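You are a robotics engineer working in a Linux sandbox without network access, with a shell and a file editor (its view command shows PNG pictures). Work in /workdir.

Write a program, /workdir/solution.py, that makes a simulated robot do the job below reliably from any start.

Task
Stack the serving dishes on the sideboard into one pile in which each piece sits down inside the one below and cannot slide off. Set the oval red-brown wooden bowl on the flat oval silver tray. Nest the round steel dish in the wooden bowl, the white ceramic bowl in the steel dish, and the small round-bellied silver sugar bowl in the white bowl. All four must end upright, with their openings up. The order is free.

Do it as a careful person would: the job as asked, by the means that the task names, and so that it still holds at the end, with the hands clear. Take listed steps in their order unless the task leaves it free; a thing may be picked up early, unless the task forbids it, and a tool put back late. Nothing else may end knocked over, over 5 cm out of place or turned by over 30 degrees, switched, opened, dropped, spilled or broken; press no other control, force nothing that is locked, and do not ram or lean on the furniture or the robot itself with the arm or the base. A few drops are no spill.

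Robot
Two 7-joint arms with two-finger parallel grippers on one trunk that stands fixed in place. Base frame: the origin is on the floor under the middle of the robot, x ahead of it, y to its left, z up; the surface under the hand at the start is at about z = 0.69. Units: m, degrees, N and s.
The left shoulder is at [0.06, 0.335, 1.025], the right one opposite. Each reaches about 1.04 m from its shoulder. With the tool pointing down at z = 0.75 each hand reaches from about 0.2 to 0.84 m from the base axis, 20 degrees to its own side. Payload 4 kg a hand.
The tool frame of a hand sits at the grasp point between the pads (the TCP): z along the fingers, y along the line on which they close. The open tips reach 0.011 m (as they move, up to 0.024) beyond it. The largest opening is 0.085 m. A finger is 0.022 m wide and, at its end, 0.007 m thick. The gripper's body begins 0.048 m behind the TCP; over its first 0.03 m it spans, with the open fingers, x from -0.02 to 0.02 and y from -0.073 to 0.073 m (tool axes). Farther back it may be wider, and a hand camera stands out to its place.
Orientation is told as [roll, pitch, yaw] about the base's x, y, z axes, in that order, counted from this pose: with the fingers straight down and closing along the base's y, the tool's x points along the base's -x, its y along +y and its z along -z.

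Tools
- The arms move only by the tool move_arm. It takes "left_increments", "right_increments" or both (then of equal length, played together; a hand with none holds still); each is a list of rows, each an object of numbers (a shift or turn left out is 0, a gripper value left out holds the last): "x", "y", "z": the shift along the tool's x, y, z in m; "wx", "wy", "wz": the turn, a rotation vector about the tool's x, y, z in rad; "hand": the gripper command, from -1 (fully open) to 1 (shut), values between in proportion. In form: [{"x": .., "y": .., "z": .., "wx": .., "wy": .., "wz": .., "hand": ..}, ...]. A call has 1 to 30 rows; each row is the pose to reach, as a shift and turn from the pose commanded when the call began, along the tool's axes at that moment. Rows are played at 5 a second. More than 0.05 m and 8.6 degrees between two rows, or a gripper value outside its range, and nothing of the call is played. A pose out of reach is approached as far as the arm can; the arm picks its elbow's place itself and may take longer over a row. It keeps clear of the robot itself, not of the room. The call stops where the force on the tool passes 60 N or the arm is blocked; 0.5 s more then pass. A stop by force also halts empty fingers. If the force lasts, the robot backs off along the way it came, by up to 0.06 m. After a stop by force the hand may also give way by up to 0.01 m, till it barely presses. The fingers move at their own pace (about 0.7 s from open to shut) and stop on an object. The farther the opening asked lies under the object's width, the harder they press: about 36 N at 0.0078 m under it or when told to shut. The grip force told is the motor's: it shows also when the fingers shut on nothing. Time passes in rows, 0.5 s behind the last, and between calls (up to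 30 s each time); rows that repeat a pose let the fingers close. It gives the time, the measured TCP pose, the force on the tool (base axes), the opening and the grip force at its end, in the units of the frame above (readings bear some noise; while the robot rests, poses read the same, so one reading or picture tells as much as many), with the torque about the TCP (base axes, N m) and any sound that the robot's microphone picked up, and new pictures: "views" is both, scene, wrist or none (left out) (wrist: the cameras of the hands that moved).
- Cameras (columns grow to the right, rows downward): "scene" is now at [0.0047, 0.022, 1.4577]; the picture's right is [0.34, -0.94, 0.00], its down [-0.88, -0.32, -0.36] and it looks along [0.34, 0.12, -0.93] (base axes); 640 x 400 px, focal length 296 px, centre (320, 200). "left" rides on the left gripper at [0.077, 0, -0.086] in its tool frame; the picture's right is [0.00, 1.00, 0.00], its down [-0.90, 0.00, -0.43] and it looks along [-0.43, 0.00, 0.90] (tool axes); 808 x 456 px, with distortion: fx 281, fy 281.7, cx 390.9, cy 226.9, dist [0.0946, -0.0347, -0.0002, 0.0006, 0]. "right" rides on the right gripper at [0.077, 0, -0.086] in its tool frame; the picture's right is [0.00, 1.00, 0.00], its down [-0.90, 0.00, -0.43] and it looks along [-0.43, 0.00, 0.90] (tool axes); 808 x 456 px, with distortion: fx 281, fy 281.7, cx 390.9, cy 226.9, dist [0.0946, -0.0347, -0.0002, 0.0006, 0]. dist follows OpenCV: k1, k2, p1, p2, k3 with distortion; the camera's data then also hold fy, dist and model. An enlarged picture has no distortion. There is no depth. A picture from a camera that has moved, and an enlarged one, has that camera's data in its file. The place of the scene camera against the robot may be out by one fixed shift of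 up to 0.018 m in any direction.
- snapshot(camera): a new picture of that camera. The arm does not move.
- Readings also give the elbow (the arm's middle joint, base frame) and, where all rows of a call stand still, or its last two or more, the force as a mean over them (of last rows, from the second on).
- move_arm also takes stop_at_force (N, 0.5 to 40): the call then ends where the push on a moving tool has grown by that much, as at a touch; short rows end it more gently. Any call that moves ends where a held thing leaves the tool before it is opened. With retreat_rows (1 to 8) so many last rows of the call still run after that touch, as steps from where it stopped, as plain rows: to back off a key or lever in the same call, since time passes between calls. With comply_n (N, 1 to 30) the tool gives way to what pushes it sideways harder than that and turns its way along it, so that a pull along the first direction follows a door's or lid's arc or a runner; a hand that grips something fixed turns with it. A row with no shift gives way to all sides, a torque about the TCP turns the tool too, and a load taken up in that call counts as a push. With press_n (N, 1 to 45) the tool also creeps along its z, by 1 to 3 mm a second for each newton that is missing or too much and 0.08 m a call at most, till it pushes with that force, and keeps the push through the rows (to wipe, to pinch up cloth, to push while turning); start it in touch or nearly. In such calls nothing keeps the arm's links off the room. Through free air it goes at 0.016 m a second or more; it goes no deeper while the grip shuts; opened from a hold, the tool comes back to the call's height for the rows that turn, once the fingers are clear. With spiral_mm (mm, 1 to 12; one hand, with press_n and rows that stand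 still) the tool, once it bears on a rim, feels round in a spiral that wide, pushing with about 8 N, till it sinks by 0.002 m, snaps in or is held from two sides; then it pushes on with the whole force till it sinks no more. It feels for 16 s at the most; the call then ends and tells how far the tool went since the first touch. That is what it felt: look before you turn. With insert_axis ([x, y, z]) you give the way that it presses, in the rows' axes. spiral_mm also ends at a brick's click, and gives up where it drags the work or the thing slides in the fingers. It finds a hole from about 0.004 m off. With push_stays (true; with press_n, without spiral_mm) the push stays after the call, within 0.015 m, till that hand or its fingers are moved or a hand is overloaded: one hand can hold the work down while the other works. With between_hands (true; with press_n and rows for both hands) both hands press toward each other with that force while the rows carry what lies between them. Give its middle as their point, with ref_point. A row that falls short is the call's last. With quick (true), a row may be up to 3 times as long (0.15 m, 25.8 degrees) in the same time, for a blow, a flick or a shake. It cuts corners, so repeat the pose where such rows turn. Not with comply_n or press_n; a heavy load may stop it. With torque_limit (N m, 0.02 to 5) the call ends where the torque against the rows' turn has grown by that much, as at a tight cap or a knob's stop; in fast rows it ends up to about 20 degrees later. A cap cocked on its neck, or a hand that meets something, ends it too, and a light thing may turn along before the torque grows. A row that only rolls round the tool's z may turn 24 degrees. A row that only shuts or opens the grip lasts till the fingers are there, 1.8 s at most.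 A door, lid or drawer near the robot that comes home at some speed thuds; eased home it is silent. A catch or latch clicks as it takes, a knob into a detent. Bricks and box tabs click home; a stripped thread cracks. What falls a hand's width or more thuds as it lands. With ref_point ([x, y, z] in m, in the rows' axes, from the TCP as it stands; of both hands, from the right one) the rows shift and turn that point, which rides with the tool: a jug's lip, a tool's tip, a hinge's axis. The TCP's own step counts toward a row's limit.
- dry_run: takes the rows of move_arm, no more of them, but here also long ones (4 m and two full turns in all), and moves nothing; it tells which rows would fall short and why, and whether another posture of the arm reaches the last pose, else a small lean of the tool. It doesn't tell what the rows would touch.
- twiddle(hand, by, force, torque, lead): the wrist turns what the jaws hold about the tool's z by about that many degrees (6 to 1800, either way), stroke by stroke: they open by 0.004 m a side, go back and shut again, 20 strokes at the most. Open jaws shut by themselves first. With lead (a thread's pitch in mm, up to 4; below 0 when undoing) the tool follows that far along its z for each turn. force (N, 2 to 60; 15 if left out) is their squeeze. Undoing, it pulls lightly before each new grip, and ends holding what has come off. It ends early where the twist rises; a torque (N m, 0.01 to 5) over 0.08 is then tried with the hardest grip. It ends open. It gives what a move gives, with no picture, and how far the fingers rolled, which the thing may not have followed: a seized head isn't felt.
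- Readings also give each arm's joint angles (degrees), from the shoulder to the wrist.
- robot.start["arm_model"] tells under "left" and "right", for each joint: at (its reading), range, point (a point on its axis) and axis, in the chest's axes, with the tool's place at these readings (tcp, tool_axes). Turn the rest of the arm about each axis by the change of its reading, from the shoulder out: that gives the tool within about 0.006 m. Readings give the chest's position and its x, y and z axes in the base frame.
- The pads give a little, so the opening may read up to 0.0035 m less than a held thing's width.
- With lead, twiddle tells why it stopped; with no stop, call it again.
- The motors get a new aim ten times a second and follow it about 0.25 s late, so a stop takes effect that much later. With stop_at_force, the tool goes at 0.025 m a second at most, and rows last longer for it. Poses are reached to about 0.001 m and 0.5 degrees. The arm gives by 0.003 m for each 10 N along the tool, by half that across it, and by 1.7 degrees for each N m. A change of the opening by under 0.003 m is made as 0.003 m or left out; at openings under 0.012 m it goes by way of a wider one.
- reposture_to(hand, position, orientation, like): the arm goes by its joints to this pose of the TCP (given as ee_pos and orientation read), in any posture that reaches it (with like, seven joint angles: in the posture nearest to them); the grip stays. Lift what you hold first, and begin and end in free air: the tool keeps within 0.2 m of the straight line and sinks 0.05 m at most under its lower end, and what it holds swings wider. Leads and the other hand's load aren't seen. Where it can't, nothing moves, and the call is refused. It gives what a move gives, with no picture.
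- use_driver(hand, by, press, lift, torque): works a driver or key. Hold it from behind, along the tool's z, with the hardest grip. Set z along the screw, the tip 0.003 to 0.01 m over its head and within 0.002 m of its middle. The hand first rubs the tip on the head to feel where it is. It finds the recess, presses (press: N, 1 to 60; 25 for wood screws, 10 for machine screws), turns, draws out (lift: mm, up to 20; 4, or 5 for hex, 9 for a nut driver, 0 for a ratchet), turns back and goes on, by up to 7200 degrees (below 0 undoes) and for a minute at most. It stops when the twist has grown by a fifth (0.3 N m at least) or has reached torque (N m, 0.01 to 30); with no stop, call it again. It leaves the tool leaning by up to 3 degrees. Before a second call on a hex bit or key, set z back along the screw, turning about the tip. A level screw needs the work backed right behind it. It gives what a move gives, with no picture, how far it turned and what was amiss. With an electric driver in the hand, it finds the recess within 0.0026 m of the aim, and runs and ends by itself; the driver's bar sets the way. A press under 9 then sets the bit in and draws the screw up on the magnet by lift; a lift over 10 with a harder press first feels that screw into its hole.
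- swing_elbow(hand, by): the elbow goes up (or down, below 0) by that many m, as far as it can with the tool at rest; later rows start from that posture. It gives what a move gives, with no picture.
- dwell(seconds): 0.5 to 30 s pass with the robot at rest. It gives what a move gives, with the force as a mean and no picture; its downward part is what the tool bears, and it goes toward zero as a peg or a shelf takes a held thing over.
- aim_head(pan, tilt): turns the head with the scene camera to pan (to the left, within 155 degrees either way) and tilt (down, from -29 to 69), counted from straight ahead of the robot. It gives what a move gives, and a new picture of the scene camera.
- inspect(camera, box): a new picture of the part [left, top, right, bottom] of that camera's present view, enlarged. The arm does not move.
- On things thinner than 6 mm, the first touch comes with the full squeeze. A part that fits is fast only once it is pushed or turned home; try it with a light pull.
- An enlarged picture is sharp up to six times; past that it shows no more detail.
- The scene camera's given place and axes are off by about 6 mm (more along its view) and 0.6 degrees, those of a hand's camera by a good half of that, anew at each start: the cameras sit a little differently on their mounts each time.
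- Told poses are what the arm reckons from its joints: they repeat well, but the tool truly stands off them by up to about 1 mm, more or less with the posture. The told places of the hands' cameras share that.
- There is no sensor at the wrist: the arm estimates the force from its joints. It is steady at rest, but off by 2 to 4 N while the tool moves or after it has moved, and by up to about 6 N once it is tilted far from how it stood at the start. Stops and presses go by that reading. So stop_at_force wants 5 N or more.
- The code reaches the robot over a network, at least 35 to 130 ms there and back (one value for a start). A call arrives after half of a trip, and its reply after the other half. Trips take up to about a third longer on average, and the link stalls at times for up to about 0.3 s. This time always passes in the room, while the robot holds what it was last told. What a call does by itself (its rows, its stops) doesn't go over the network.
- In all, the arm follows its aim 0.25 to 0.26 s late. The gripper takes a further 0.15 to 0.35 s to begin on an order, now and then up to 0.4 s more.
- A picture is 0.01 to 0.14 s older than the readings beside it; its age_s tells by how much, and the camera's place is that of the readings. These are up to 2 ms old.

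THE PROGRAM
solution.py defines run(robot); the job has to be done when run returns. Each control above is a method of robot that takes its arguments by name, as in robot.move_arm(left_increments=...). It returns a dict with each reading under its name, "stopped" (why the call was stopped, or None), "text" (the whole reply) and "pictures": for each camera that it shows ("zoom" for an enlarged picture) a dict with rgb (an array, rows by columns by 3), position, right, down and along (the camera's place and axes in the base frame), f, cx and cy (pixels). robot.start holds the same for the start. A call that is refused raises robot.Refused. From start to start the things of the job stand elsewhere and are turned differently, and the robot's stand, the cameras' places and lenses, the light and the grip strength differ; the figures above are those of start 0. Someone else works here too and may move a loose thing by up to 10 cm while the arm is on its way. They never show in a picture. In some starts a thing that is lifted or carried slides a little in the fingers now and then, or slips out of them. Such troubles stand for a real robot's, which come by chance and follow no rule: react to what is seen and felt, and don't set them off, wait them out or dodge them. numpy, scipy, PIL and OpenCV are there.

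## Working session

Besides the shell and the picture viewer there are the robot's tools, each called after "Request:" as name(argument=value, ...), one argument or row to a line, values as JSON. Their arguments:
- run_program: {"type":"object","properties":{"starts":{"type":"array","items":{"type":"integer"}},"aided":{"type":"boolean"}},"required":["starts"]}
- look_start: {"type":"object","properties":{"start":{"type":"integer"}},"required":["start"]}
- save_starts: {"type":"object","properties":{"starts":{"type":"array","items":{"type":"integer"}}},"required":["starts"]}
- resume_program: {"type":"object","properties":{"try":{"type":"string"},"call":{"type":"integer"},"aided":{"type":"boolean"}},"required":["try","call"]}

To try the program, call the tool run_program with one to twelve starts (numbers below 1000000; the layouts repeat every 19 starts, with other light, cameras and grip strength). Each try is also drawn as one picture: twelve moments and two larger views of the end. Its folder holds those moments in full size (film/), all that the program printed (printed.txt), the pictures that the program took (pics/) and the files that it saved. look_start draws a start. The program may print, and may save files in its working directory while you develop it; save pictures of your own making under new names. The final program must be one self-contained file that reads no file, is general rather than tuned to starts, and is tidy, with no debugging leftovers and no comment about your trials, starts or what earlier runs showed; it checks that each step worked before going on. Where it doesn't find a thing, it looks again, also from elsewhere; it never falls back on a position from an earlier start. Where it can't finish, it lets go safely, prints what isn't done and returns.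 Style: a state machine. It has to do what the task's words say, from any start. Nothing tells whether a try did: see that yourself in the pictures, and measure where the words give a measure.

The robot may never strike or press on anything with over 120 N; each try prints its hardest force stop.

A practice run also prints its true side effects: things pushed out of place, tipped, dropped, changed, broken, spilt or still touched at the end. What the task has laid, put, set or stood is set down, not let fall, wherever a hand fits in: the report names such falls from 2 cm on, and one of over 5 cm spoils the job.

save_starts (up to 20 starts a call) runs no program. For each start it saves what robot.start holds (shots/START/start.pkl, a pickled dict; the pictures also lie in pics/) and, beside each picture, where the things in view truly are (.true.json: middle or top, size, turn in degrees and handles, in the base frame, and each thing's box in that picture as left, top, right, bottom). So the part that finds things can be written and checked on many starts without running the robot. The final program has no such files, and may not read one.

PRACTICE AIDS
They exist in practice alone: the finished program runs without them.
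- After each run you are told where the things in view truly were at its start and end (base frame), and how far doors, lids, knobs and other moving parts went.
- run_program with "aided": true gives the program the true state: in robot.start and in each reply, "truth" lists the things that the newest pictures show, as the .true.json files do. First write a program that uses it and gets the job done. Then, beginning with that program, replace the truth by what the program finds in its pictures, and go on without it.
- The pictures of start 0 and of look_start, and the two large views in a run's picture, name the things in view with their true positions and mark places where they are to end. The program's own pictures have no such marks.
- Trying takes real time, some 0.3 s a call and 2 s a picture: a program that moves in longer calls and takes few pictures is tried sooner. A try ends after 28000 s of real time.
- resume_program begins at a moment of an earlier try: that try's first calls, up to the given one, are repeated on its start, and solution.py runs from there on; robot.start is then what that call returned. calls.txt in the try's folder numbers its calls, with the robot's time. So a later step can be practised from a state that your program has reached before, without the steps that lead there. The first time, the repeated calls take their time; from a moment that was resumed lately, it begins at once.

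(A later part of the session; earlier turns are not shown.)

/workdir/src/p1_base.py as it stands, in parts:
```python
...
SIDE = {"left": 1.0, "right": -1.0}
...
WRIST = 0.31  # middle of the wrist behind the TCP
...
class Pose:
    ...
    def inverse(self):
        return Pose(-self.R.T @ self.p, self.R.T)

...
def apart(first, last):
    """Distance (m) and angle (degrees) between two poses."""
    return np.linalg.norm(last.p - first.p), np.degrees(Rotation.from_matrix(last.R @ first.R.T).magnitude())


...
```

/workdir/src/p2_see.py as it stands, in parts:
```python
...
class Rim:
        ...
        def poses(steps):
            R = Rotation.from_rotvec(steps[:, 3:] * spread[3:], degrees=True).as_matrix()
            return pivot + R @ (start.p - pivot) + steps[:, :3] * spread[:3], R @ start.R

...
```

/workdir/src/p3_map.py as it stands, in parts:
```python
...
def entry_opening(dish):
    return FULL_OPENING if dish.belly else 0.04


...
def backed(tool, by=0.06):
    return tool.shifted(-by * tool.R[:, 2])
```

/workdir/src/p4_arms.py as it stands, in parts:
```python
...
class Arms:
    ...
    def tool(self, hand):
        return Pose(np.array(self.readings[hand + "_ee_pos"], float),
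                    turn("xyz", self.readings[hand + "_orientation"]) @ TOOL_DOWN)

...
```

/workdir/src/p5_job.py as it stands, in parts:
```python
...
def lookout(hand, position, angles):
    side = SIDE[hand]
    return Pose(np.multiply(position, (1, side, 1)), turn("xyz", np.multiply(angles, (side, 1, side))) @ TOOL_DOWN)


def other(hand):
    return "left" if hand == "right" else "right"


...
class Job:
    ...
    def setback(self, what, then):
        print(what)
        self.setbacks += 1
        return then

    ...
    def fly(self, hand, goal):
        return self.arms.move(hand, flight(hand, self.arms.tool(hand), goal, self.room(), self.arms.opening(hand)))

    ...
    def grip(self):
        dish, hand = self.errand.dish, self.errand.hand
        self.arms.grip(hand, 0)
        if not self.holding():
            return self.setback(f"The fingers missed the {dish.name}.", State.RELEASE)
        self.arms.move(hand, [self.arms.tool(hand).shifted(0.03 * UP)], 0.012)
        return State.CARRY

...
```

```bash
cd /workdir && cat src/p3_map.py src/p4_arms.py
```

```text
# ---------------------------------------------------------------- what is in the way

CELL = 0.005
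CORNER = np.array([0.0, -1.0])
GRID = np.mgrid[0:0.9:CELL, -1.0:1.0:CELL].transpose(1, 2, 0)
LEVELS = np.arange(0, 0.33, 0.01)


def cells(points):
    index = np.rint((points[..., :2] - CORNER) / CELL).astype(int)
    return np.clip(index[..., 0], 0, GRID.shape[0] - 1), np.clip(index[..., 1], 0, GRID.shape[1] - 1)


def distance_to(mask):
    return cv2.distanceTransform((~mask).astype(np.uint8), cv2.DIST_L2, 5).clip(0, 1000) * CELL


def footprint(dish, pose):
    mask = np.zeros(GRID.shape[:2], np.uint8)
    cv2.fillConvexPoly(mask, cv2.convexHull(np.stack(cells(pose.place(body(dish)))[::-1], 1).astype(np.int32)), 1)
    for point in np.transpose(cells(pose.place(handles(dish)))):
        cv2.circle(mask, (int(point[1]), int(point[0])), 1, 1, -1)
    return mask > 0


def top_of(dish, pose):
    return pose.place(dish.rim())[:, 2].max() - TABLE


def carve(heights, views, poses):
    """Lower the bounds on the clutter's height: where a camera sees bare wood, the air before it is free."""
    for view in views:
        wooden = view.colours["table"] * view.clear > 0.5
        if not wooden.any():
            continue
        bright = view.log[..., 1] > np.median(view.log[wooden, 1]) - 0.45
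        bare = cv2.erode((wooden & bright).astype(np.float32), np.ones((5, 5), np.uint8))
        for height in LEVELS:
            free = sample(bare, view.project(np.dstack([GRID, np.full(heights.shape, TABLE + height)]))) > 0.5
            heights[free] = np.minimum(heights[free], height)
    for dish, pose in poses.items():
        distance = distance_to(footprint(dish, pose))
        heights[(distance == 0) | (distance < 0.04) & (heights < top_of(dish, pose) + 0.025)] = 0
    heights[(heights < 0.055) | (GRID[..., 0] < min(pose.p[0] for pose in poses.values()))] = 0


class Room:
    """The clutter and the dishes that stay put, as obstacles."""

    MARGIN = 0.022

    def __init__(self, clutter, poses):
        self.heights = walls = cv2.morphologyEx(clutter, cv2.MORPH_CLOSE, np.ones((27, 27), np.uint8))
        self.carry_floor = np.full(clutter.shape, TABLE + 0.022)
        for dish, pose in poses.items():
            mask, top = footprint(dish, pose), top_of(dish, pose)
            self.heights = np.maximum(self.heights, mask * top)
            walls = np.maximum(walls, (mask & (distance_to(~mask) <= 2 * CELL)) * top)
            ramp_up = TABLE + top + 0.018 - np.maximum(distance_to(mask) - 0.03, 0)
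            self.carry_floor = np.maximum(self.carry_floor, ramp_up)
        self.gaps = np.array([distance_to(walls > height) - distance_to(walls <= height) for height in LEVELS])

    def crowding(self, points):
        """How badly each set of points cuts into the margin round the obstacles."""
        layer = np.clip((points[..., 2] - TABLE - 0.004) // LEVELS[1], 0, len(LEVELS) - 1).astype(int)
        return (np.maximum(1 - self.gaps[(layer, *cells(points))] / self.MARGIN, 0) ** 2).sum(-1)

    def shortfall(self, points):
        """How far each set of points has to rise to pass well over everything near it."""
        roof = cv2.dilate(self.heights.astype(np.float32), np.ones((11, 11), np.uint8))
        return np.maximum(TABLE + roof[cells(points)] + 0.025 - points[..., 2], 0).max(-1)

    def free_spot(self, dish, near, front, span):
        """The roomiest place for a dish close to a point, behind x = front and within span along y."""
        room = np.minimum(distance_to(self.heights > 0) - max(dish.a, dish.handle), 0.05)
        cost = np.linalg.norm(GRID - near[:2], axis=2) - 8 * room
        cost[(GRID[..., 0] < front) | (GRID[..., 1] < span[0]) | (GRID[..., 1] > span[1])] = np.inf
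        return np.r_[GRID[np.unravel_index(cost.argmin(), cost.shape)], TABLE + dish.height]


# ---------------------------------------------------------------- planning

def hand_points(opening):
    """Points on the outside of a hand with its camera and wrist, in the tool frame."""
    half = opening / 2
    return np.vstack([box((-0.011, 0.011), (-half - 0.007, 0, half + 0.007), (TIP,)),
                      box((-0.015, 0.015), (-half - 0.025, half + 0.025), (-0.025,)),
                      box((-0.02, 0.02), (-0.073, 0.073), (-0.052,)),
                      box((0.06, 0.1), (-0.03, 0.03), (-0.07,)),
                      ring(0.045, 0.045, -0.085, 8), ring(0.055, 0.055, -0.18, 8), ring(0.055, 0.055, -0.3, 8)])


def grasps(dish):
    """Tool poses in the dish's frame: across the lip of a small dish, else a pinch of the wall."""
    if dish.belly:
        for half_turn, yaw, lean in product((0, 180), (0, -25, 25, -50, 50), (0, -15, 15)):
            yield Pose(UP * (0.017 - dish.depth), turn("yz", (lean, yaw + half_turn)) @ TOOL_DOWN)
        return
    for azimuth, flip in product((90, 270) if dish.oval else range(0, 360, 15), (0, 180)):
        R = turn("zxz", (flip, -dish.lean, azimuth - 90)) @ TOOL_DOWN
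        wall = turn("z", azimuth)[:, 0] * (dish.b - dish.wall / 2)
        yield Pose(wall + R[:, 2] * (dish.depth - TIP), R)


def wrist_twist(hand, tool):
    """The tool's yaw as the middle of the wrist's range and the twist away from that, in degrees."""
    out = tool.p - shoulder(hand)
    middle = 0.85 * np.degrees(np.arctan2(out[1], out[0])) + SIDE[hand] * 127
    return middle, wrapped(Pose(tool.p, tool.R @ TOOL_DOWN).yaw - middle)


def swing(hand, first, last):
    """The turn about the vertical from one tool pose to another, the way round that the wrist allows."""
    return sum(wrist_twist(hand, last)) - sum(wrist_twist(hand, first))


def shoulder(hand):
    return np.array([0.06, SIDE[hand] * 0.335, 1.025])


def strain(hand, tool):
    """Cost of a pose that lies near the limits of the arm."""
    reach = np.linalg.norm(tool.p - WRIST * tool.R[:, 2] - shoulder(hand))
    twist = abs(wrist_twist(hand, tool)[1])
    return (max(reach - 0.66, 0.32 - reach, 0) / 0.04) ** 2 + (max(twist - 110, 0) / 30) ** 2


def flight(hand, start, goal, room, opening):
    """Waypoints for an empty hand: up as far as needed, across, and straight down."""
    angle = swing(hand, start, goal)
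    unswung = Pose(goal.p, turn("z", -angle) @ goal.R)
    shares = np.linspace(0, 1, 16)
    poses = [Pose(pose.p, turn("z", share * angle) @ pose.R) for share in shares
             for pose in [between(start, unswung, share)]]
    points = hand_points(opening)
    needed = np.array([pose.p[2] for pose in poses]) + room.shortfall(np.array([pose.place(points) for pose in poses]))
    heights = (needed - 0.04 * np.maximum(abs(np.subtract.outer(range(16), range(16))) - 1, 0)).max(1)
    heights = np.minimum(heights, max(needed.max(), start.p[2], goal.p[2]))
    return [pose.shifted((height - pose.p[2]) * UP) for pose, height in zip(poses, heights)] + [goal]


def haul(hand, dish, start, target, held, room, front):
    """Cost and tool waypoints of a low, level carry round the clutter, ending above the target."""
    grip = held.inverse()
    angle = swing(hand, start @ grip, target @ grip)
    yaw = target.yaw - angle
    legs = [(0, 1, 6), (1, 2, 22), (2, 3, 5)]
    shares = np.concatenate([np.linspace(first, last, count, endpoint=False) for first, last, count in legs] + [[3]])
    frames = [level(np.zeros(3), yaw + angle * np.clip(share - 1, 0, 1)) for share in shares]
    shape = np.vstack([dish.rim(0, 20), handles(dish), body(dish, 12)[12:], grip.place(hand_points(0.01 + 2 * dish.belly))])
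    shapes = np.array([frame.place(shape) for frame in frames])

    def detours(radii):
        return [np.zeros(3)] + [point for radius in radii for point in ring(radius, radius, 0, 8)]

    corners = np.array([[start.p, start.p + out, target.p + back, target.p]
                        for out, back in product(detours((0.04, 0.09, 0.15, 0.22)), detours((0.05,)))])
    blend = np.maximum(1 - abs(shares[:, None] - np.arange(4)), 0)
    paths = blend @ corners
    foot = room.carry_floor[cells(paths[:, :, None] + shapes[:, :20 + len(handles(dish))])].max(2)
    paths[..., 2] = foot + dish.height
    steps = np.linalg.norm(np.diff(paths, axis=1), axis=2) + 0.1 * np.radians(abs(angle)) * np.diff(np.clip(shares, 1, 2))
    over_edge = np.maximum(front - paths[..., 0], 0) / 0.03
    burden = 1 + 12 * room.crowding(paths[:, :, None] + shapes) + 10 * (foot - TABLE) + over_edge ** 2
    costs = (steps * (burden[:, 1:] + burden[:, :-1]) / 2).sum(1)
    best = costs.argmin()
    return costs[best], [frame.shifted(p) @ grip for frame, p in zip(frames, paths[best])]


def entry_opening(dish):
    return FULL_OPENING if dish.belly else 0.04


def exit_opening(dish):
    return FULL_OPENING if dish.belly else 0.022


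def backed(tool, by=0.06):
    return tool.shifted(-by * tool.R[:, 2])


# ---------------------------------------------------------------- moving

def paced(start, waypoints, step):
    """Rows along the waypoints that start and end softly and lie at most step apart."""
    poses = [start, *waypoints]
    efforts = [max(distance / step, angle / min(8.0, 250 * step), 1e-6) for distance, angle in map(apart, poses, waypoints)]
    marks = np.r_[0, np.cumsum(efforts)]
    count = int(np.ceil(marks[-1] * np.pi / 2))
    places = np.interp(marks[-1] * (1 - np.cos(np.pi * np.arange(1, count + 1) / count)) / 2, marks, range(len(poses)))
    return [between(poses[i], poses[i + 1], place - i) for place in places for i in [min(int(place), len(poses) - 2)]]


class Arms:
    """Moves the hands through poses in the base frame and keeps the newest readings."""

    def __init__(self, robot):
        self.robot = robot
        self.readings = dict(robot.start)

    def call(self, control, **arguments):
        reply = getattr(self.robot, control)(**arguments)
        self.readings.update(reply)
        return reply

    def tool(self, hand):
        return Pose(np.array(self.readings[hand + "_ee_pos"], float),
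                    turn("xyz", self.readings[hand + "_orientation"]) @ TOOL_DOWN)

    def opening(self, hand):
        return self.readings[hand + "_grip_width"]

    def rows(self, hand, poses):
        back, before, rows = self.tool(hand).inverse(), np.zeros(3), []
        for pose in poses:
            step = back @ pose
            spin = Rotation.from_matrix(step.R).as_rotvec()
            long_way = spin * (1 - 2 * np.pi / max(np.linalg.norm(spin), 1e-9))
            before = min(spin, long_way, key=lambda option: np.linalg.norm(option - before))
            rows.append(dict(zip(("x", "y", "z", "wx", "wy", "wz"), map(float, [*step.p, *before]))))
        return {hand + "_increments": rows}

    def move(self, hand, waypoints, step=0.045, guard=None):
        """Go through the waypoints. True if the last one was reached without a stop."""
        poses = paced(self.tool(hand), waypoints, step)
        options = {"stop_at_force": guard} if guard else {}
        for first in range(0, len(poses), 30):
            part = poses[first:first + 30]
            reply = self.call("move_arm", **self.rows(hand, part), **options)
            distance, angle = apart(self.tool(hand), part[-1])
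            if reply["stopped"] or distance > 0.006 or angle > 3:
                return False
        return True

    def can_reach(self, hand, waypoints):
        chosen = [waypoints[i] for i in np.unique(np.linspace(0, len(waypoints) - 1, 30).round().astype(int))]
        return "short" not in self.robot.dry_run(**self.rows(hand, chosen))["text"]

    def grip(self, hand, opening):
        order = float(np.clip(1 - 2 * opening / FULL_OPENING, -1, 1))
        self.call("move_arm", **{hand + "_increments": [{"hand": order}] * 3})
        return self.opening(hand)
```

```bash
cd /workdir && cat src/p5_job.py
```

```text
# ---------------------------------------------------------------- the job

LOOKOUTS = [((0.46, 0.16, 1.08), (15, 14, -28)), ((0.30, 0.30, 1.05), (0, -12, 10)),
            ((0.40, 0.55, 1.08), (-15, 8, 50)), ((0.42, 0.36, 1.05), (0, 25, 85)),
            ((0.31, 0.30, 1.09), (0, 20, 180))]  # for the left hand; it rests at the last
ELBOW_OUT = [-45, 27, -78, 83, 24, 96, 148]
SEARCH_AREA = (0.15, -0.9), (0.78, 0.85)
SURE, LIKELY = 1.15, 0.8  # qualities of a sighting
MOST_SETBACKS = 14


def lookout(hand, position, angles):
    side = SIDE[hand]
    return Pose(np.multiply(position, (1, side, 1)), turn("xyz", np.multiply(angles, (side, 1, side))) @ TOOL_DOWN)


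def other(hand):
    return "left" if hand == "right" else "right"


def piled_height(dish):
    return TABLE + TRAY.height + sum(each.seat for each in PILE[:PILE.index(dish) + 1])


def nested(dish, pose, base, base_pose):
    """Whether a dish sits upright and all the way down in the one below."""
    along, across, _ = level(base_pose.p, base_pose.yaw).inverse().place(pose.p)
    centred = np.hypot(along / (0.028 if base.oval else 0.016), across / 0.016) < 1
    aligned = not dish.oval or abs(wrapped(pose.yaw - base_pose.yaw, 180)) < 15
    return centred and aligned and abs(pose.p[2] - base_pose.p[2] - dish.seat) < 0.009 and pose.tilt < 11


class State(Enum):
    GET_READY = auto()
    SWEEP = auto()
    SURVEY = auto()
    CHOOSE = auto()
    REACH = auto()
    GRIP = auto()
    CARRY = auto()
    LOWER = auto()
    RELEASE = auto()
    PUT_ASIDE = auto()
    GIVE_UP = auto()
    END = auto()


@dataclass
class Errand:
    """One dish on its way into its base, or, with no base, to a free spot on the sideboard."""
    dish: Dish
    base: Dish
    hand: str
    held: Pose  # the dish in the tool's frame
    target: Pose
    hitches: int = 0


class Job:
    def __init__(self, robot):
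        self.robot, self.arms = robot, Arms(robot)
        self.mounts = {}
        self.poses = {}
        self.clutter = np.zeros(GRID.shape[:2], np.float32)
        self.front = None
        self.errand = None
        self.close_views = []
        self.setbacks = 0

    def run(self):
        state = State.GET_READY
        while state is not State.END:
            state = getattr(self, state.name.lower())()

    # ---- helpers

    def setback(self, what, then):
        print(what)
        self.setbacks += 1
        return then

    def room(self, without=None):
        return Room(self.clutter, {dish: pose for dish, pose in self.poses.items() if dish is not without})

    def fly(self, hand, goal):
        return self.arms.move(hand, flight(hand, self.arms.tool(hand), goal, self.room(), self.arms.opening(hand)))

    def rest(self):
        """Both hands to their resting lookouts, the lower one first."""
        for hand in sorted(SIDE, key=lambda each: self.arms.tool(each).p[2]):
            goal = lookout(hand, *LOOKOUTS[-1])
            if apart(self.arms.tool(hand), goal)[0] > 0.005 and not self.fly(hand, goal):
                self.straighten(hand)
                self.fly(hand, goal)
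            if self.arms.opening(hand) < 0.08:
                self.arms.grip(hand, FULL_OPENING)

    def straighten(self, hand):
        """Lift the hand and bring its arm into the posture with the elbow out."""
        tool = self.arms.tool(hand)
        self.arms.move(hand, [tool.shifted((1.1 - tool.p[2]) * UP)])
        try:
            self.arms.call("reposture_to", hand=hand, position=[0.42, SIDE[hand] * 0.3, 1.1],
                           orientation=[0, 6, 0], like=ELBOW_OUT)
        except self.robot.Refused:
            print(f"The {hand} arm keeps its posture.")

    def look(self, hand):
        picture = self.robot.snapshot(camera=hand)["pictures"][hand]
        own, far = self.arms.tool(hand), self.arms.tool(other(hand))
        view = View(picture, [own.place(part) for part in finger_parts(self.arms.opening(hand))]
                    + [far.place(hand_points(self.arms.opening(other(hand))))])
        view.remount(self.mounts.get(hand, np.zeros(6)))
        return view

    def covers(self, dish):
        """The bodies of the dishes that come higher in the pile and so may hide this one."""
        return [self.poses[upper].place(body(upper)) for upper in PILE[PILE.index(dish) + 1:] if upper in self.poses]

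    def settled(self, rim, start):
        """Fit a dish that stands somewhere. One that is about level at a usual height is fitted as exactly so."""
        sighting = rim.refine(start, (0.006, 0.006, 0.004, 4, 4, 5))
        for height in (TABLE + rim.dish.height, piled_height(rim.dish)):
            if abs(sighting.pose.p[2] - height) < 0.009 and sighting.pose.tilt < 10:
                return rim.refine(level([*sighting.pose.p[:2], height], sighting.pose.yaw), (0.004, 0.004, 0, 0, 0, 3),
                                  rounds=9, count=200)
        return sighting

    def find(self, dish, views, area=SEARCH_AREA):
        """Where a dish is now, or None. Its last known place is tried first."""
        rim = Rim(dish, views, self.covers(dish))
        known = self.poses.get(dish)
        sightings = [self.settled(rim, known)] if known else []
        if not sightings or sightings[0].quality < SURE:
            starts = rim.search(TABLE + dish.height, *area)
            if dish not in (TRAY, WOOD):
                starts += rim.search(piled_height(dish), *area, keep=2)
            sightings += [self.settled(rim, start) for start in starts]
        best = max(sightings, key=lambda each: each.quality * min(each.seen / 0.5, 1))
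        stayed = known and np.linalg.norm(best.pose.p - known.p) < 0.012
        if best.quality < (LIKELY if stayed else SURE):
            return None
        return rim.face_handle(best.pose) if dish.belly else best.pose

    def find_all(self, views):
        """Bring the dishes' poses up to date, from the top of the pile down. Gives those that weren't found."""
        missing = []
        for dish in reversed(PILE):
            pose = self.find(dish, views)
            if pose:
                self.poses[dish] = pose
            else:
                missing.append(dish)
        return missing

    def open_link(self):
        """The lowest dish that isn't nested yet and its base, or None."""
        for base, dish in zip(PILE, PILE[1:]):
            if not nested(dish, self.poses[dish], base, self.poses[base]):
                return dish, base
        return None

    def seat_in(self, dish, base, yaw):
        """The pose in which a dish sits in its base; a handle gets some room."""
        seat = level(self.poses[base].p + dish.seat * UP, yaw)
        return seat.shifted(-0.005 * seat.R[:, 0]) if dish.belly else seat

    def spot_for(self, dish, near):
        ys = [pose.p[1] for pose in self.poses.values()]
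        return self.room(dish).free_spot(dish, near, self.front, (min(ys) - 0.3, max(ys)))

    def plan(self, dish, base, spot=None):
        """The best hand, grasp and turn that the arm can carry through, or None."""
        pose, room = self.poses[dish], self.room(dish)
        first_yaw = self.poses[base].yaw if base else pose.yaw
        yaws = first_yaw + np.arange(0, 360, 180 if dish.oval else 15)
        targets = [self.seat_in(dish, base, yaw) if base else level(spot, yaw) for yaw in yaws]
        entering, leaving = hand_points(entry_opening(dish)), hand_points(exit_opening(dish))
        options = []
        for grasp in grasps(dish):
            pick = pose @ grasp
            awkward = 3 * room.crowding(pick.place(entering)) + 0.02 * abs(np.degrees(np.arccos(-grasp.R[2, 2])) - dish.lean)
            for target in targets:
                place = target @ grasp
                tight = awkward + 3 * room.crowding(place.place(leaving))
                options += [(tight + strain(hand, pick) + strain(hand, place) + abs(swing(hand, pick, place)) / 150,
                             Errand(dish, base, hand, grasp.inverse(), target)) for hand in SIDE]
        options.sort(key=lambda option: option[0])
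        for first in range(0, 40, 8):
            routed = [(cost, errand, *haul(errand.hand, dish, pose, errand.target, errand.held, room, self.front))
                      for cost, errand in options[first:first + 8] if cost < 60]
            for _, errand, _, route in sorted(routed, key=lambda option: option[0] + option[2]):
                pick, place = pose @ errand.held.inverse(), errand.target @ errand.held.inverse()
                way_in = flight(errand.hand, self.arms.tool(errand.hand), backed(pick), room, entry_opening(dish))
                if self.arms.can_reach(errand.hand, [*way_in, pick, pick, *route, backed(place), place]):
                    return errand
        return None

    def holding(self):
        dish, width = self.errand.dish, self.arms.opening(self.errand.hand)
        return abs(width - 2 * dish.a) < 0.012 if dish.belly else 0.001 < width < 0.014

    # ---- states

    def get_ready(self):
        for hand in sorted(SIDE, key=lambda each: SIDE[each] * self.arms.tool(each).p[1]):
            self.straighten(hand)
        return State.SWEEP

    def sweep(self):
        """Look from many sides: set the cameras right, find the dishes and map the clutter."""
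        views = []
        for hand in SIDE:
            own = []
            for position, angles in LOOKOUTS:
                self.fly(hand, lookout(hand, position, angles))
                own.append(self.look(hand))
            if hand not in self.mounts:
                self.mounts[hand] = mount_error(own)
                for view in own:
                    view.remount(self.mounts[hand])
            views += own
        missing = self.find_all(views)
        if missing:
            self.setbacks += 3
            print("Not found: " + ", ".join(dish.name for dish in missing))
            return State.SWEEP if self.setbacks < MOST_SETBACKS else State.GIVE_UP
        self.clutter[:] = LEVELS[-1]
        carve(self.clutter, views, self.poses)
        if self.front is None:
            self.front = min(pose.p[0] for pose in self.poses.values())
        return State.CHOOSE

    def survey(self):
        """A quick look from the resting places, to check the last step and to see what has moved."""
        self.rest()
        views, self.close_views = self.close_views + [self.look(hand) for hand in SIDE], []
        if self.find_all(views):
            return State.SWEEP
        carve(self.clutter, views, self.poses)
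        return State.CHOOSE

    def choose(self):
        link = self.open_link()
        if link is None:
            print("The pile is complete.")
            return State.END
        if self.setbacks >= MOST_SETBACKS:
            return State.GIVE_UP
        dish, base = link
        pose = self.poses[dish]
        in_the_way = [upper for upper in PILE[PILE.index(dish) + 1:] for lower in link
                      if np.linalg.norm((self.poses[upper].p - self.poses[lower].p)[:2]) < lower.b]
        if in_the_way:
            dish = in_the_way[-1]
            self.errand = self.plan(dish, None, self.spot_for(dish, self.poses[dish].p))
        else:
            self.errand = (self.plan(dish, base)
                           or self.plan(dish, None, self.spot_for(dish, (pose.p + self.poses[base].p) / 2)))
        if self.errand is None:
            self.setbacks += 3
            return self.setback(f"No way to move the {dish.name}.", State.GET_READY)
        if self.errand.base is None:
            self.setbacks += 1
        return State.REACH

    def reach(self):
        """Post the other hand as a lookout, then bring the open fingers over the rim."""
        dish, hand = self.errand.dish, self.errand.hand
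        grasp, idle = self.errand.held.inverse(), other(hand)
        ends = [pose @ grasp for pose in (self.poses[dish], self.errand.target)]
        wrists = [SIDE[idle] * (tool.p - WRIST * tool.R[:, 2])[1] + 0.28 for tool in ends]
        out = max(*wrists, SIDE[idle] * self.errand.target.p[1] + 0.32, 0.1)
        self.fly(idle, lookout(idle, (0.31, out, 1.07), (12, 18, 180)))
        self.arms.grip(hand, entry_opening(dish))
        if not self.fly(hand, backed(ends[0])):
            return self.setback(f"The hand didn't get to the {dish.name}.", State.SURVEY)
        for last_look in (False, True):
            rim = Rim(dish, [self.look(hand)])
            sighting = self.settled(rim, self.poses[dish])
            shift, angle = apart(sighting.pose, self.poses[dish])
            if sighting.quality < LIKELY or shift > 0.012 or angle > 12:
                return self.setback(f"The {dish.name} isn't where it was.", State.RELEASE if last_look else State.SURVEY)
            if not last_look:
                self.poses[dish] = sighting.pose
                pick = sighting.pose @ grasp
                if not self.arms.move(hand, [backed(pick, 0.04), pick], 0.006, guard=8):
                    return self.setback(f"The fingers met something at the {dish.name}.", State.RELEASE)
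        return State.GRIP

    def grip(self):
        dish, hand = self.errand.dish, self.errand.hand
        self.arms.grip(hand, 0)
        if not self.holding():
            return self.setback(f"The fingers missed the {dish.name}.", State.RELEASE)
        self.arms.move(hand, [self.arms.tool(hand).shifted(0.03 * UP)], 0.012)
        return State.CARRY

    def carry(self):
        """Look at the dish in the hand and at its base, then go one stretch of the way."""
        errand = self.errand
        dish, base, hand = errand.dish, errand.base, errand.hand
        if not self.holding():
            return self.setback(f"The {dish.name} slipped out.", State.RELEASE)
        tool, view = self.arms.tool(hand), self.look(hand)
        views = [view, self.look(other(hand))]
        sighting = Rim(dish, views).refine(tool @ errand.held, (0.003, 0.003, 0.004, 6, 6, 4), tool.p, 15)
        if sighting.quality > LIKELY:
            errand.held = tool.inverse() @ sighting.pose
        self.poses[dish] = tool @ errand.held
        if base:
            near = self.poses[base].p[:2]
            pose = self.find(base, views, (near - 0.14, near + 0.14))
            if pose is None:
                return self.setback(f"The {base.name} isn't to be seen.", State.PUT_ASIDE)
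            spin = wrapped(pose.yaw - self.poses[base].yaw, 180) if base.oval else 0
            self.poses[base] = pose
            errand.target = self.seat_in(dish, base, errand.target.yaw + spin)
        route = haul(hand, dish, self.poses[dish], errand.target, errand.held, self.room(dish), self.front)[1]
        if np.linalg.norm((self.poses[dish].p - errand.target.p)[:2]) < 0.015 and apart(tool, route[-1])[1] < 10:
            return State.LOWER
        gone = np.cumsum([apart(first, last)[0] for first, last in zip([tool, *route], route)])
        stretch = route if gone[-1] < 0.3 else route[:np.searchsorted(gone, min(0.3, gone[-1] - 0.2)) + 1]
        if not self.arms.move(hand, stretch, 0.028) and self.holding():
            errand.hitches += 1
            if errand.hitches > 2:
                return self.setback(f"The {dish.name} can't be carried on.", State.PUT_ASIDE)
        return State.CARRY

    def lower(self):
        errand = self.errand
        hand, place = errand.hand, errand.target @ errand.held.inverse()
        above = place.shifted((self.arms.tool(hand).p[2] - place.p[2]) * UP)
        self.arms.move(hand, [above, place.shifted(-0.002 * UP)], 0.005, guard=7)
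        self.poses[errand.dish] = self.arms.tool(hand) @ errand.held
        if self.holding() and self.arms.tool(hand).p[2] - place.p[2] > 0.007 and errand.hitches < 3:
            errand.hitches += 1
            self.arms.move(hand, [above], 0.015)
            return State.CARRY
        return State.RELEASE

    def put_aside(self):
        """Change the errand to the nearest free spot, or, if that has failed too, set the dish down where it is."""
        errand = self.errand
        pose = self.poses[errand.dish]
        if errand.base is None:
            errand.target = level([*pose.p[:2], TABLE + errand.dish.height], pose.yaw)
            return State.LOWER
        self.errand = replace(errand, base=None, hitches=0, target=level(self.spot_for(errand.dish, pose.p), pose.yaw))
        return State.CARRY

    def release(self):
        dish, hand = self.errand.dish, self.errand.hand
        if self.arms.opening(hand) < exit_opening(dish) - 0.002:
            self.arms.grip(hand, exit_opening(dish))
        self.arms.move(hand, [backed(self.arms.tool(hand), 0.08)], 0.015)
        self.close_views = [self.look(hand), self.look(other(hand))]
        return State.SURVEY

    def give_up(self):
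        self.rest()
        for base, dish in zip(PILE, PILE[1:]):
            if not (dish in self.poses and base in self.poses and nested(dish, self.poses[dish], base, self.poses[base])):
                print(f"Not done: the {dish.name} doesn't sit in the {base.name}.")
        return State.END


def run(robot):
    Job(robot).run()
```

```bash
cd /workdir && cat dev/hook.py dev/replay.py dev/common.py dev/build.sh; ls dev runs
```

```text
import pickle as _pk
class _Tap:
    def __init__(s, robot):
        s._r=robot; s.start=robot.start; s.Refused=robot.Refused; s.log=[]; s._add('start',{},robot.start)
    def _add(s,name,kw,rep):
        rep=dict(rep)
        rep['pictures']={c:{**p,'rgb':cv2.imencode('.png',np.ascontiguousarray(p['rgb']))[1].tobytes()} for c,p in (rep.get('pictures') or {}).items()}
        s.log.append((name,kw,rep))
    def __getattr__(s,name):
        f=getattr(s._r,name)
        def g(**kw):
            rep=f(**kw); s._add(name,kw,rep); return rep
        return g
_run=run
def run(robot):
    tap=_Tap(robot)
    try: _run(tap)
    finally: _pk.dump(tap.log,open('log.pkl','wb'))
"""replay.py RUN [-v]: replays a run's replies through the present code and traces it against the truth."""
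exec(open('/workdir/dev/common.py').read())
class Diverged(BaseException): pass
class Replay:
    class Refused(Exception): pass
    def __init__(s,run):
        s.log=pickle.load(open(f'/workdir/runs/{run}/log.pkl','rb')); s.i=0; s.truth={}; s.t=0; s.start=s.dec(s.log[0][2])
    def dec(s,rep):
        rep=dict(rep); rep['pictures']={c:{**p,'rgb':cv2.imdecode(np.frombuffer(p['rgb'],np.uint8),1)} for c,p in rep['pictures'].items()}
        s.t=rep.get('t',s.t)
        for t in rep.get('truth') or []:
            if 'centre' in t:
                o=s.truth.get(t['name']); s.truth[t['name']]=t
                if o and t['name'] not in s.busy and np.linalg.norm(np.subtract(o['centre'],t['centre']))>0.006: print('      ** moved',t['name'],o['centre'],'->',t['centre'],'yaw',o.get('yaw'),t.get('yaw'),'tilt',t.get('tilt'),'call',s.i)
        if rep.get('stopped'): print('      !! call',s.i,rep['stopped'][:110])
        return rep
    busy=()
    def __getattr__(s,name):
        def g(**kw):
            s.i+=1
            while name!='dry_run' and s.i<len(s.log) and s.log[s.i][0]=='dry_run': s.i+=1
            if s.i>=len(s.log) or s.log[s.i][0]!=name or kw.get('camera')!=s.log[s.i][1].get('camera'): raise Diverged(f'{s.i} {name}')
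            rep=s.dec(s.log[s.i][2])
            if name=='dry_run' and 'short' in rep['text']: print('      dry:',rep['text'][:150])
            return rep
        return g
def tpose(d,t):
    return true_pose(d,t)
def errtxt(d,s,R):
    t=R.truth.get(TN[d]); p=s.pose
    if not t: return '?'
    tp=true_pose(d,t); c=p.p-p.R[:,2]*d.height/2+UP*d.height/2; e=(c-tp.p)*1000
    return 'q%.2f/%.1f e[%.0f %.0f %.0f] t%.0f/%s'%(s.quality,s.seen,*e,p.tilt,t.get('tilt'))+(' y%.0f'%wrapped(p.yaw-tp.yaw,180) if d.oval else '')
def trace(run,level_=1,on=None):
    R=Replay(run); j=Job(R); out=[]
    ref0=Rim.refine; set0=Job.settled; depth=[0]
    def ref(s,*a,**k):
        r=ref0(s,*a,**k)
        if not depth[0]: out.append('HELD '+errtxt(s.dish,r,R)); on and on('held',R,j,s,r)
        return r
    def sett(s,rim,start):
        depth[0]+=1; r=set0(s,rim,start); depth[0]-=1
        e=errtxt(rim.dish,r,R); t=R.truth.get(TN[rim.dish])
        if t and np.linalg.norm(r.pose.p-true_pose(rim.dish,t).p)>0.03:
            if r.quality>0.85: out.append('%s FALSE q%.2f/%.1f'%(rim.dish.name[:5],r.quality,r.seen))
        else: out.append(rim.dish.name[:5].replace('silve','tray')+' '+e)
        on and on('settled',R,j,rim,r)
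        return r
    Rim.refine=ref; Job.settled=sett
    st=State.GET_READY
    try:
        while st is not State.END:
            i0=R.i; out.clear(); R.busy=(TN[j.errand.dish],) if j.errand and st.name in('GRIP','CARRY','LOWER','RELEASE') else ()
            nx=getattr(j,st.name.lower())()
            e=j.errand
            if st.name=='CHOOSE' and e and nx.name=='REACH': out.append('%s %s->%s yaw %.0f->%.0f'%(e.hand,e.dish.name,e.base and e.base.name,sum(wrist_twist(e.hand,j.poses[e.dish]@e.held.inverse())),sum(wrist_twist(e.hand,e.target@e.held.inverse()))))
            if st.name in('GRIP','LOWER'): out.append('w %.4f F %s'%(j.arms.opening(e.hand),j.arms.readings[e.hand+'_wrist_force']))
            if level_ and (out or level_>1): print('%3d %3.0fs %-7s'%(R.i,R.t,st.name),' | '.join(dict.fromkeys(out)))
            st=nx
    except Diverged as e: print('diverged at',e,st.name,' | '.join(out))
    finally: Rim.refine=ref0; Job.settled=set0
    return R,j
if __name__=='__main__':
    for r in sys.argv[1:]: print('==',r); trace(r)
import sys,pickle,glob,time; sys.path.insert(0,'/workdir/dev')
exec(''.join(open(f).read() for f in sorted(glob.glob('/workdir/src/p*_*.py'))))
import ov
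T=pickle.load(open('/workdir/dev/truth19.pkl','rb'))
TN={TRAY:'silver tray',WOOD:'wooden bowl',STEEL:'steel parts dish',WHITE:'water bowl',SUGAR:'silver sugar bowl'}
def true_pose(d,t):
    c=np.array(t['centre'],float); yaw=t['yaw']
    if d is SUGAR: c[:2]-=0.012*np.array([np.cos(np.radians(yaw)),np.sin(np.radians(yaw))])
    c[2]+=d.height/2
    return level(c,yaw)
def shots(run):
    """(call index, hand, picture, tool pose, opening, truth) for each hand picture of a run"""
    log=pickle.load(open(f'/workdir/runs/{run}/log.pkl','rb')); rd={}; out=[]
    for i,(name,kw,rep) in enumerate(log):
        rd.update(rep)
        for h,p in rep['pictures'].items():
            if h in SIDE and i:
                p=dict(p); p['rgb']=cv2.imdecode(np.frombuffer(p['rgb'],np.uint8),1)
                out.append((i,h,p,Pose(np.array(rd[h+'_ee_pos']),turn('xyz',rd[h+'_orientation'])@TOOL_DOWN),rd[h+'_grip_width'],{t['name']:t for t in rep.get('truth') or [] if 'centre' in t}))
    return out
def show(v,items=(),mask=True):
    im=np.clip(np.exp(v.log)-12,0,255).astype(np.uint8)
    if mask:
        cs,_=cv2.findContours((v.clear<.5).astype(np.uint8),cv2.RETR_LIST,cv2.CHAIN_APPROX_NONE); cv2.drawContours(im,cs,-1,(0,0,255),1)
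    for d,pose,col in items:
        for p in v.project(pose.place(d.rim(0,60))): cv2.circle(im,(int(p[0]*16),int(p[1]*16)),12,col,-1,cv2.LINE_AA,4)
    return im
def sweep(run,n=5):
    S=shots(run); out=[]; M={}
    for h in ('right','left'):
        vs=[mkview(p,t,w) for i,hh,p,t,w,_ in S if hh==h][:n]; M[h]=m=mount_error(vs)
        for v in vs: v.remount(m)
        out+=vs
    return out,M

def mkview(p,t,w): return View(p,[t.place(x) for x in finger_parts(w)])
#!/bin/bash
cd /workdir; cat src/p[1-5]_*.py > solution.py; [ "$1" = final ] || cat dev/hook.py >> solution.py; python3 -c "import ast;ast.parse(open('/workdir/solution.py').read())"; wc -l solution.py
dev:
a.png
b.png
build.sh
col.py
col2.py
common.py
e1.py
e2.py
e3.py
e4.py
e5.py
hook.py
lib0.py
m0.png
m12.png
m18.png
m6.png
mont.py
ov.py
replay.py
sum.py
t2.py
t3.py
t4.py
t5.py
t6.py
t7.py
t8.py
t9.py
tp.py
truth19.pkl

runs:
002_start0
003_start0
004_start0
005_start19
005_start20
005_start21
005_start22
005_start26
005_start27
005_start28
005_start30
005_start31
005_start32
005_start36
005_start37
006_start19
006_start26
006_start30
006_start37
007_start19
```

```bash
cd /workdir && time python3 dev/replay.py 007_start19 2>&1 | cut -c1-330 | head -70; ls runs/007_start19
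```

```text
== 007_start19
 24  39s SWEEP   sugar q1.30/5.0 e[-1 -0 -1] t0/0 | white q1.41/5.1 e[2 -1 0] t0/0 | white FALSE q0.91/4.9 | steel q1.53/6.0 e[2 -1 0] t0/0 | steel q1.54/6.0 e[2 -2 0] t0/0 | woode q1.37/6.6 e[2 -1 0] t0/0 y-0 | woode q0.99/6.5 e[-0 14 0] t0/0 y-1 | tray q1.51/6.1 e[0 1 1] t0/0 y0
      dry: right hand would fall short: row 24, 25, 26, 27, 28, 29, 30 (row 24: the arm would meet the other arm; short by 0.02 m and 0.0 degrees; no clear postu
      dry: left hand would fall short: row 26, 30 (row 26: joint 4 at its end (1 is at the shoulder); short by 0.009 m and 0.0 degrees; no clear posture reaches 
      dry: right hand would fall short: row 23, 24, 25, 26, 27, 28, 29, 30 (row 23: the arm would meet the other arm; short by 0.015 m and 0.0 degrees; no clear 
      dry: left hand would fall short: row 25, 26, 27, 28, 29, 30 (row 25: joint 3, 4 at its end (1 is at the shoulder); short by 0.013 m and 1.0 degrees; no cle
 29  39s CHOOSE  left wooden bowl->None yaw 82->82
 35  75s REACH   woode q1.49/0.8 e[-2 3 0] t0/0 y-1 | woode q1.20/0.6 e[-1 3 0] t0/0 y-1
 37  78s GRIP    w 0.0048 F [-1.0, 1.9, -4.2]
 40  80s CARRY   HELD q1.35/1.1 e[2 -1 -4] t2/4 y-1
 42  80s CARRY   HELD q1.33/1.2 e[3 3 -7] t2/2 y-0
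 43  84s LOWER   w 0.0048 F [0.2, 3.5, -4.2]
 52  97s SURVEY  sugar q1.53/1.0 e[-1 -1 -1] t0/0 | white q1.43/1.3 e[-6 -0 0] t0/0 | steel q1.51/2.9 e[1 -0 0] t0/0 | woode q1.36/3.8 e[2 -2 0] t0/0 y1 | tray q1.53/2.8 e[1 -1 1] t0/0 y0
      dry: right hand would fall short: row 22, 23, 24, 25, 26, 27, 28, 29, 30 (row 22: the arm would meet the other arm; short by 0.012 m and 1.0 degrees; no cl
      dry: right hand would fall short: row 22, 23, 24, 25, 26, 27, 28, 29, 30 (row 22: the arm would meet the other arm; short by 0.03 m and 17.0 degrees; no cl
      dry: left hand would fall short: row 19, 20, 21, 22, 23, 24, 25, 26, 30 (row 19: joint 4 at its end (1 is at the shoulder); short by 0.012 m and 1.0 degree
      dry: right hand would fall short: row 20, 21, 22, 23, 24, 25, 26, 27, 28, 29, 30 (row 20: the arm would meet the other arm; short by 0.004 m and 0.0 degree
      dry: right hand would fall short: row 9, 10, 11, 12, 13, 14, 26, 27, 28, 29, 30 (row 9: joint 6, 7 at its end (1 is at the shoulder); short by 0.013 m and 
      dry: left hand would fall short: row 24, 25, 26, 27, 28, 30 (row 24: joint 4 at its end (1 is at the shoulder); short by 0.015 m and 15.0 degrees; no clear
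      dry: left hand would fall short: row 25, 26, 27, 28, 29, 30 (row 25: joint 4 at its end (1 is at the shoulder); short by 0.022 m and 7.0 degrees; no clear 
      dry: left hand would fall short: row 25, 26, 27, 28, 30 (row 25: joint 4 at its end (1 is at the shoulder); short by 0.011 m and 10.0 degrees; no clear pos
 61  97s CHOOSE  right wooden bowl->None yaw -98->-98
 67 113s REACH   woode q1.63/0.7 e[0 0 0] t0/0 y1 | woode q1.54/0.6 e[3 -3 0] t0/0 y1
 69 116s GRIP    w 0.0048 F [-0.9, 1.3, -2.2]
 71 116s CARRY   HELD q1.50/1.1 e[3 -2 -1] t4/4 y0
 72 120s LOWER   w 0.0048 F [0.1, 0.3, 1.9]
 81 132s SURVEY  sugar q1.33/2.0 e[-1 -1 -1] t0/0 | white q1.26/2.0 e[3 -3 0] t0/0 | steel q1.46/2.9 e[1 -0 0] t0/0 | woode q1.35/3.8 e[3 -3 0] t0/0 y1 | tray q1.51/2.5 e[0 1 1] t0/0 y0
      dry: right hand would fall short: row 23, 24, 25, 26, 27, 28, 29, 30 (row 23: the arm would meet the other arm; short by 0.023 m and 0.0 degrees; no clear 
      dry: right hand would fall short: row 22, 23, 24, 25, 26, 27, 28, 29, 30 (row 22: the arm would meet the other arm; short by 0.031 m and 18.0 degrees; no c
      dry: left hand would fall short: row 23, 24, 25, 30 (row 23: joint 4 at its end (1 is at the shoulder); short by 0.02 m and 1.0 degrees; no clear posture r
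      dry: right hand would fall short: row 22, 23, 24, 25, 26, 27, 28, 29, 30 (row 22: the arm would meet the other arm; short by 0.014 m and 0.0 degrees; no cl
      dry: right hand would fall short: row 9, 10, 11, 12, 13, 14, 26, 27, 28, 29, 30 (row 9: joint 6, 7 at its end (1 is at the shoulder); short by 0.005 m and 
      dry: left hand would fall short: row 24, 25, 26, 27, 28, 30 (row 24: joint 4 at its end (1 is at the shoulder); short by 0.013 m and 12.0 degrees; no clear
      dry: left hand would fall short: row 25, 26, 27, 28, 29, 30 (row 25: joint 4 at its end (1 is at the shoulder); short by 0.023 m and 8.0 degrees; no clear 
      dry: left hand would fall short: row 25, 26, 27, 28, 30 (row 25: joint 4 at its end (1 is at the shoulder); short by 0.013 m and 11.0 degrees; no clear pos
 90 132s CHOOSE  right wooden bowl->None yaw -97->-97
 96 148s REACH   woode q1.51/0.8 e[2 -3 0] t0/0 y1 | woode q1.53/0.6 e[3 -3 0] t0/0 y0
 98 152s GRIP    w 0.0048 F [1.2, -0.7, -3.1]
100 152s CARRY   HELD q1.46/1.1 e[0 -0 -0] t3/4 y1
101 156s LOWER   w 0.0048 F [0.3, 0.5, 2.7]
110 168s SURVEY  sugar q1.34/2.0 e[-1 -0 -1] t0/0 | white q1.25/2.0 e[3 -3 0] t0/0 | steel q1.45/2.9 e[2 -1 0] t0/0 | woode q1.35/3.7 e[2 -1 0] t0/0 y-1 | tray q1.50/2.5 e[-0 1 1] t0/0 y0
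      dry: right hand would fall short: row 23, 24, 25, 26, 27, 28, 29, 30 (row 23: the arm would meet the other arm; short by 0.023 m and 1.0 degrees; no clear 
      dry: right hand would fall short: row 21, 22, 23, 24, 25, 26, 27, 28, 29, 30 (row 21: the arm would meet the other arm; short by 0.011 m and 6.0 degrees; n
      dry: left hand would fall short: row 23, 24, 25, 30 (row 23: joint 4 at its end (1 is at the shoulder); short by 0.019 m and 0.0 degrees; no clear posture 
      dry: right hand would fall short: row 22, 23, 24, 25, 26, 27, 28, 29, 30 (row 22: the arm would meet the other arm; short by 0.017 m and 0.0 degrees; no cl
      dry: right hand would fall short: row 9, 10, 11, 12, 13, 14, 26, 27, 28, 29, 30 (row 9: joint 6, 7 at its end (1 is at the shoulder); short by 0.013 m and 
      dry: left hand would fall short: row 24, 25, 26, 27, 28, 30 (row 24: joint 4 at its end (1 is at the shoulder); short by 0.015 m and 17.0 degrees; no clear
      dry: left hand would fall short: row 25, 26, 27, 28, 29, 30 (row 25: joint 4 at its end (1 is at the shoulder); short by 0.024 m and 8.0 degrees; no clear 
      dry: left hand would fall short: row 22, 23, 24, 25, 26, 27, 28, 29, 30 (row 22: joint 4 at its end (1 is at the shoulder); short by 0.017 m and 0.0 degree
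119 168s CHOOSE  left wooden bowl->None yaw 81->81
125 186s REACH   woode q1.42/0.8 e[-1 6 0] t0/0 y-5 | woode q1.16/0.6 e[-1 8 0] t0/0 y-8
127 189s GRIP    w 0.0052 F [-1.5, 0.9, -3.8]
130 191s CARRY   HELD q1.35/1.2 e[-1 3 -1] t9/9 y-3
132 191s CARRY   HELD q1.45/1.3 e[4 5 -7] t1/1 y-1
133 195s LOWER   w 0.0052 F [-1.2, 3.2, -1.5]
142 208s SURVEY  sugar q1.51/1.0 e[-1 0 -1] t0/0 | white q1.49/1.4 e[3 0 -9] t6/0 | steel q1.54/2.8 e[1 -0 0] t0/0 | woode q1.39/3.7 e[2 -3 0] t0/0 y1 | tray q1.53/2.8 e[1 -1 1] t0/0 y-0
      dry: right hand would fall short: row 24, 25, 26, 27, 28, 29, 30 (row 24: the arm would meet the other arm; short by 0.012 m and 0.0 degrees; no clear post
      dry: right hand would fall short: row 22, 23, 24, 25, 26, 27, 28, 29, 30 (row 22: the arm would meet the other arm; short by 0.027 m and 16.0 degrees; no c
      dry: left hand would fall short: row 26, 30 (row 26: joint 4 at its end (1 is at the shoulder); short by 0.026 m and 1.0 degrees; no clear posture reaches 
      dry: right hand would fall short: row 23, 24, 25, 26, 27, 28, 29, 30 (row 23: the arm would meet the other arm; short by 0.009 m and 0.0 degrees; no clear 
      dry: right hand would fall short: row 9, 10, 11, 12, 13, 14, 15, 25, 26, 27, 28, 29, 30 (row 9: joint 6, 7 at its end (1 is at the shoulder); short by 0.01
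      dry: left hand would fall short: row 24, 25, 26, 27, 28, 30 (row 24: joint 4 at its end (1 is at the shoulder); short by 0.015 m and 13.0 degrees; no clear
      dry: left hand would fall short: row 25, 26, 27, 28, 29, 30 (row 25: joint 4 at its end (1 is at the shoulder); short by 0.024 m and 9.0 degrees; no clear 
      dry: left hand would fall short: row 25, 26, 27, 28, 30 (row 25: joint 4 at its end (1 is at the shoulder); short by 0.012 m and 13.0 degrees; no clear pos
151 208s CHOOSE  left wooden bowl->None yaw 83->83
157 226s REACH   woode q1.45/0.8 e[0 -0 0] t0/0 y1 | woode q1.35/0.6 e[0 -2 0] t0/0 y2
159 230s GRIP    w 0.0048 F [0.3, -0.8, -2.7]
161 230s CARRY   HELD q1.53/1.1 e[3 -2 -1] t2/4 y-0
162 233s LOWER   w 0.0048 F [1.2, -0.8, -1.7]
171 247s SURVEY  sugar q1.54/1.0 e[-1 -1 -1] t0/0 | white q1.49/1.4 e[4 1 -10] t7/0 | steel q1.49/3.0 e[2 -2 0] t0/0 | woode q1.40/3.8 e[1 -1 0] t0/0 y0 | tray q1.52/2.6 e[0 -0 1] t0/0 y0
calls.txt
film
film.png
log.pkl
pics
printed.txt
solution.py
real	1m20.525s
user	1m20.106s
sys	0m0.984s
```

```bash
cd /workdir && python3 - <<'E'
import re
p='src/p5_job.py'; s=open(p).read()
s=s.replace('''                pick, place = pose @ errand.held.inverse(), errand.target @ errand.held.inverse()
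                way_in''','''                pick, place = pose @ errand.held.inverse(), errand.target @ errand.held.inverse()
                self.stand_by(other(errand.hand), pick, place)
                way_in''')
s=s.replace('''    def holding(self):''','''    def stand_by(self, hand, *work):
        """Post the idle hand as a lookout, well clear of the other hand's poses."""
        reached = [SIDE[hand] * point[1] for tool in work for point in (tool.p, tool.p - WRIST * tool.R[:, 2])]
        goal = lookout(hand, (0.31, max(max(reached) + 0.3, 0.3), 1.07), (12, 18, 180))
        if apart(self.arms.tool(hand), goal)[0] > 0.015:
            self.fly(hand, goal)

    def holding(self):''')
old=s[s.index('        """Post the other hand as a lookout, then bring'):s.index('            return self.setback(f"The hand didn\'t get')]
new='''        """Bring the open fingers over the rim, with a look at the dish before and after the way down."""
        dish, hand = self.errand.dish, self.errand.hand
        grasp = self.errand.held.inverse()
        self.arms.grip(hand, entry_opening(dish))
        if not self.fly(hand, backed(self.poses[dish] @ grasp)):
'''
s=s.replace(old,new)
open(p,'w').write(s)
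p='src/p3_map.py'; s=open(p).read()
s=s.replace('''    return (max(reach - 0.66, 0.32 - reach, 0) / 0.04) ** 2 + (max(twist - 110, 0) / 30) ** 2''','''    if not 0.24 < reach < 0.74:
        return np.inf
    return (max(reach - 0.66, 0.32 - reach, 0) / 0.04) ** 2 + (max(twist - 110, 0) / 30) ** 2''')
open(p,'w').write(s)
E
dev/build.sh
```

```text
1019 solution.py
```

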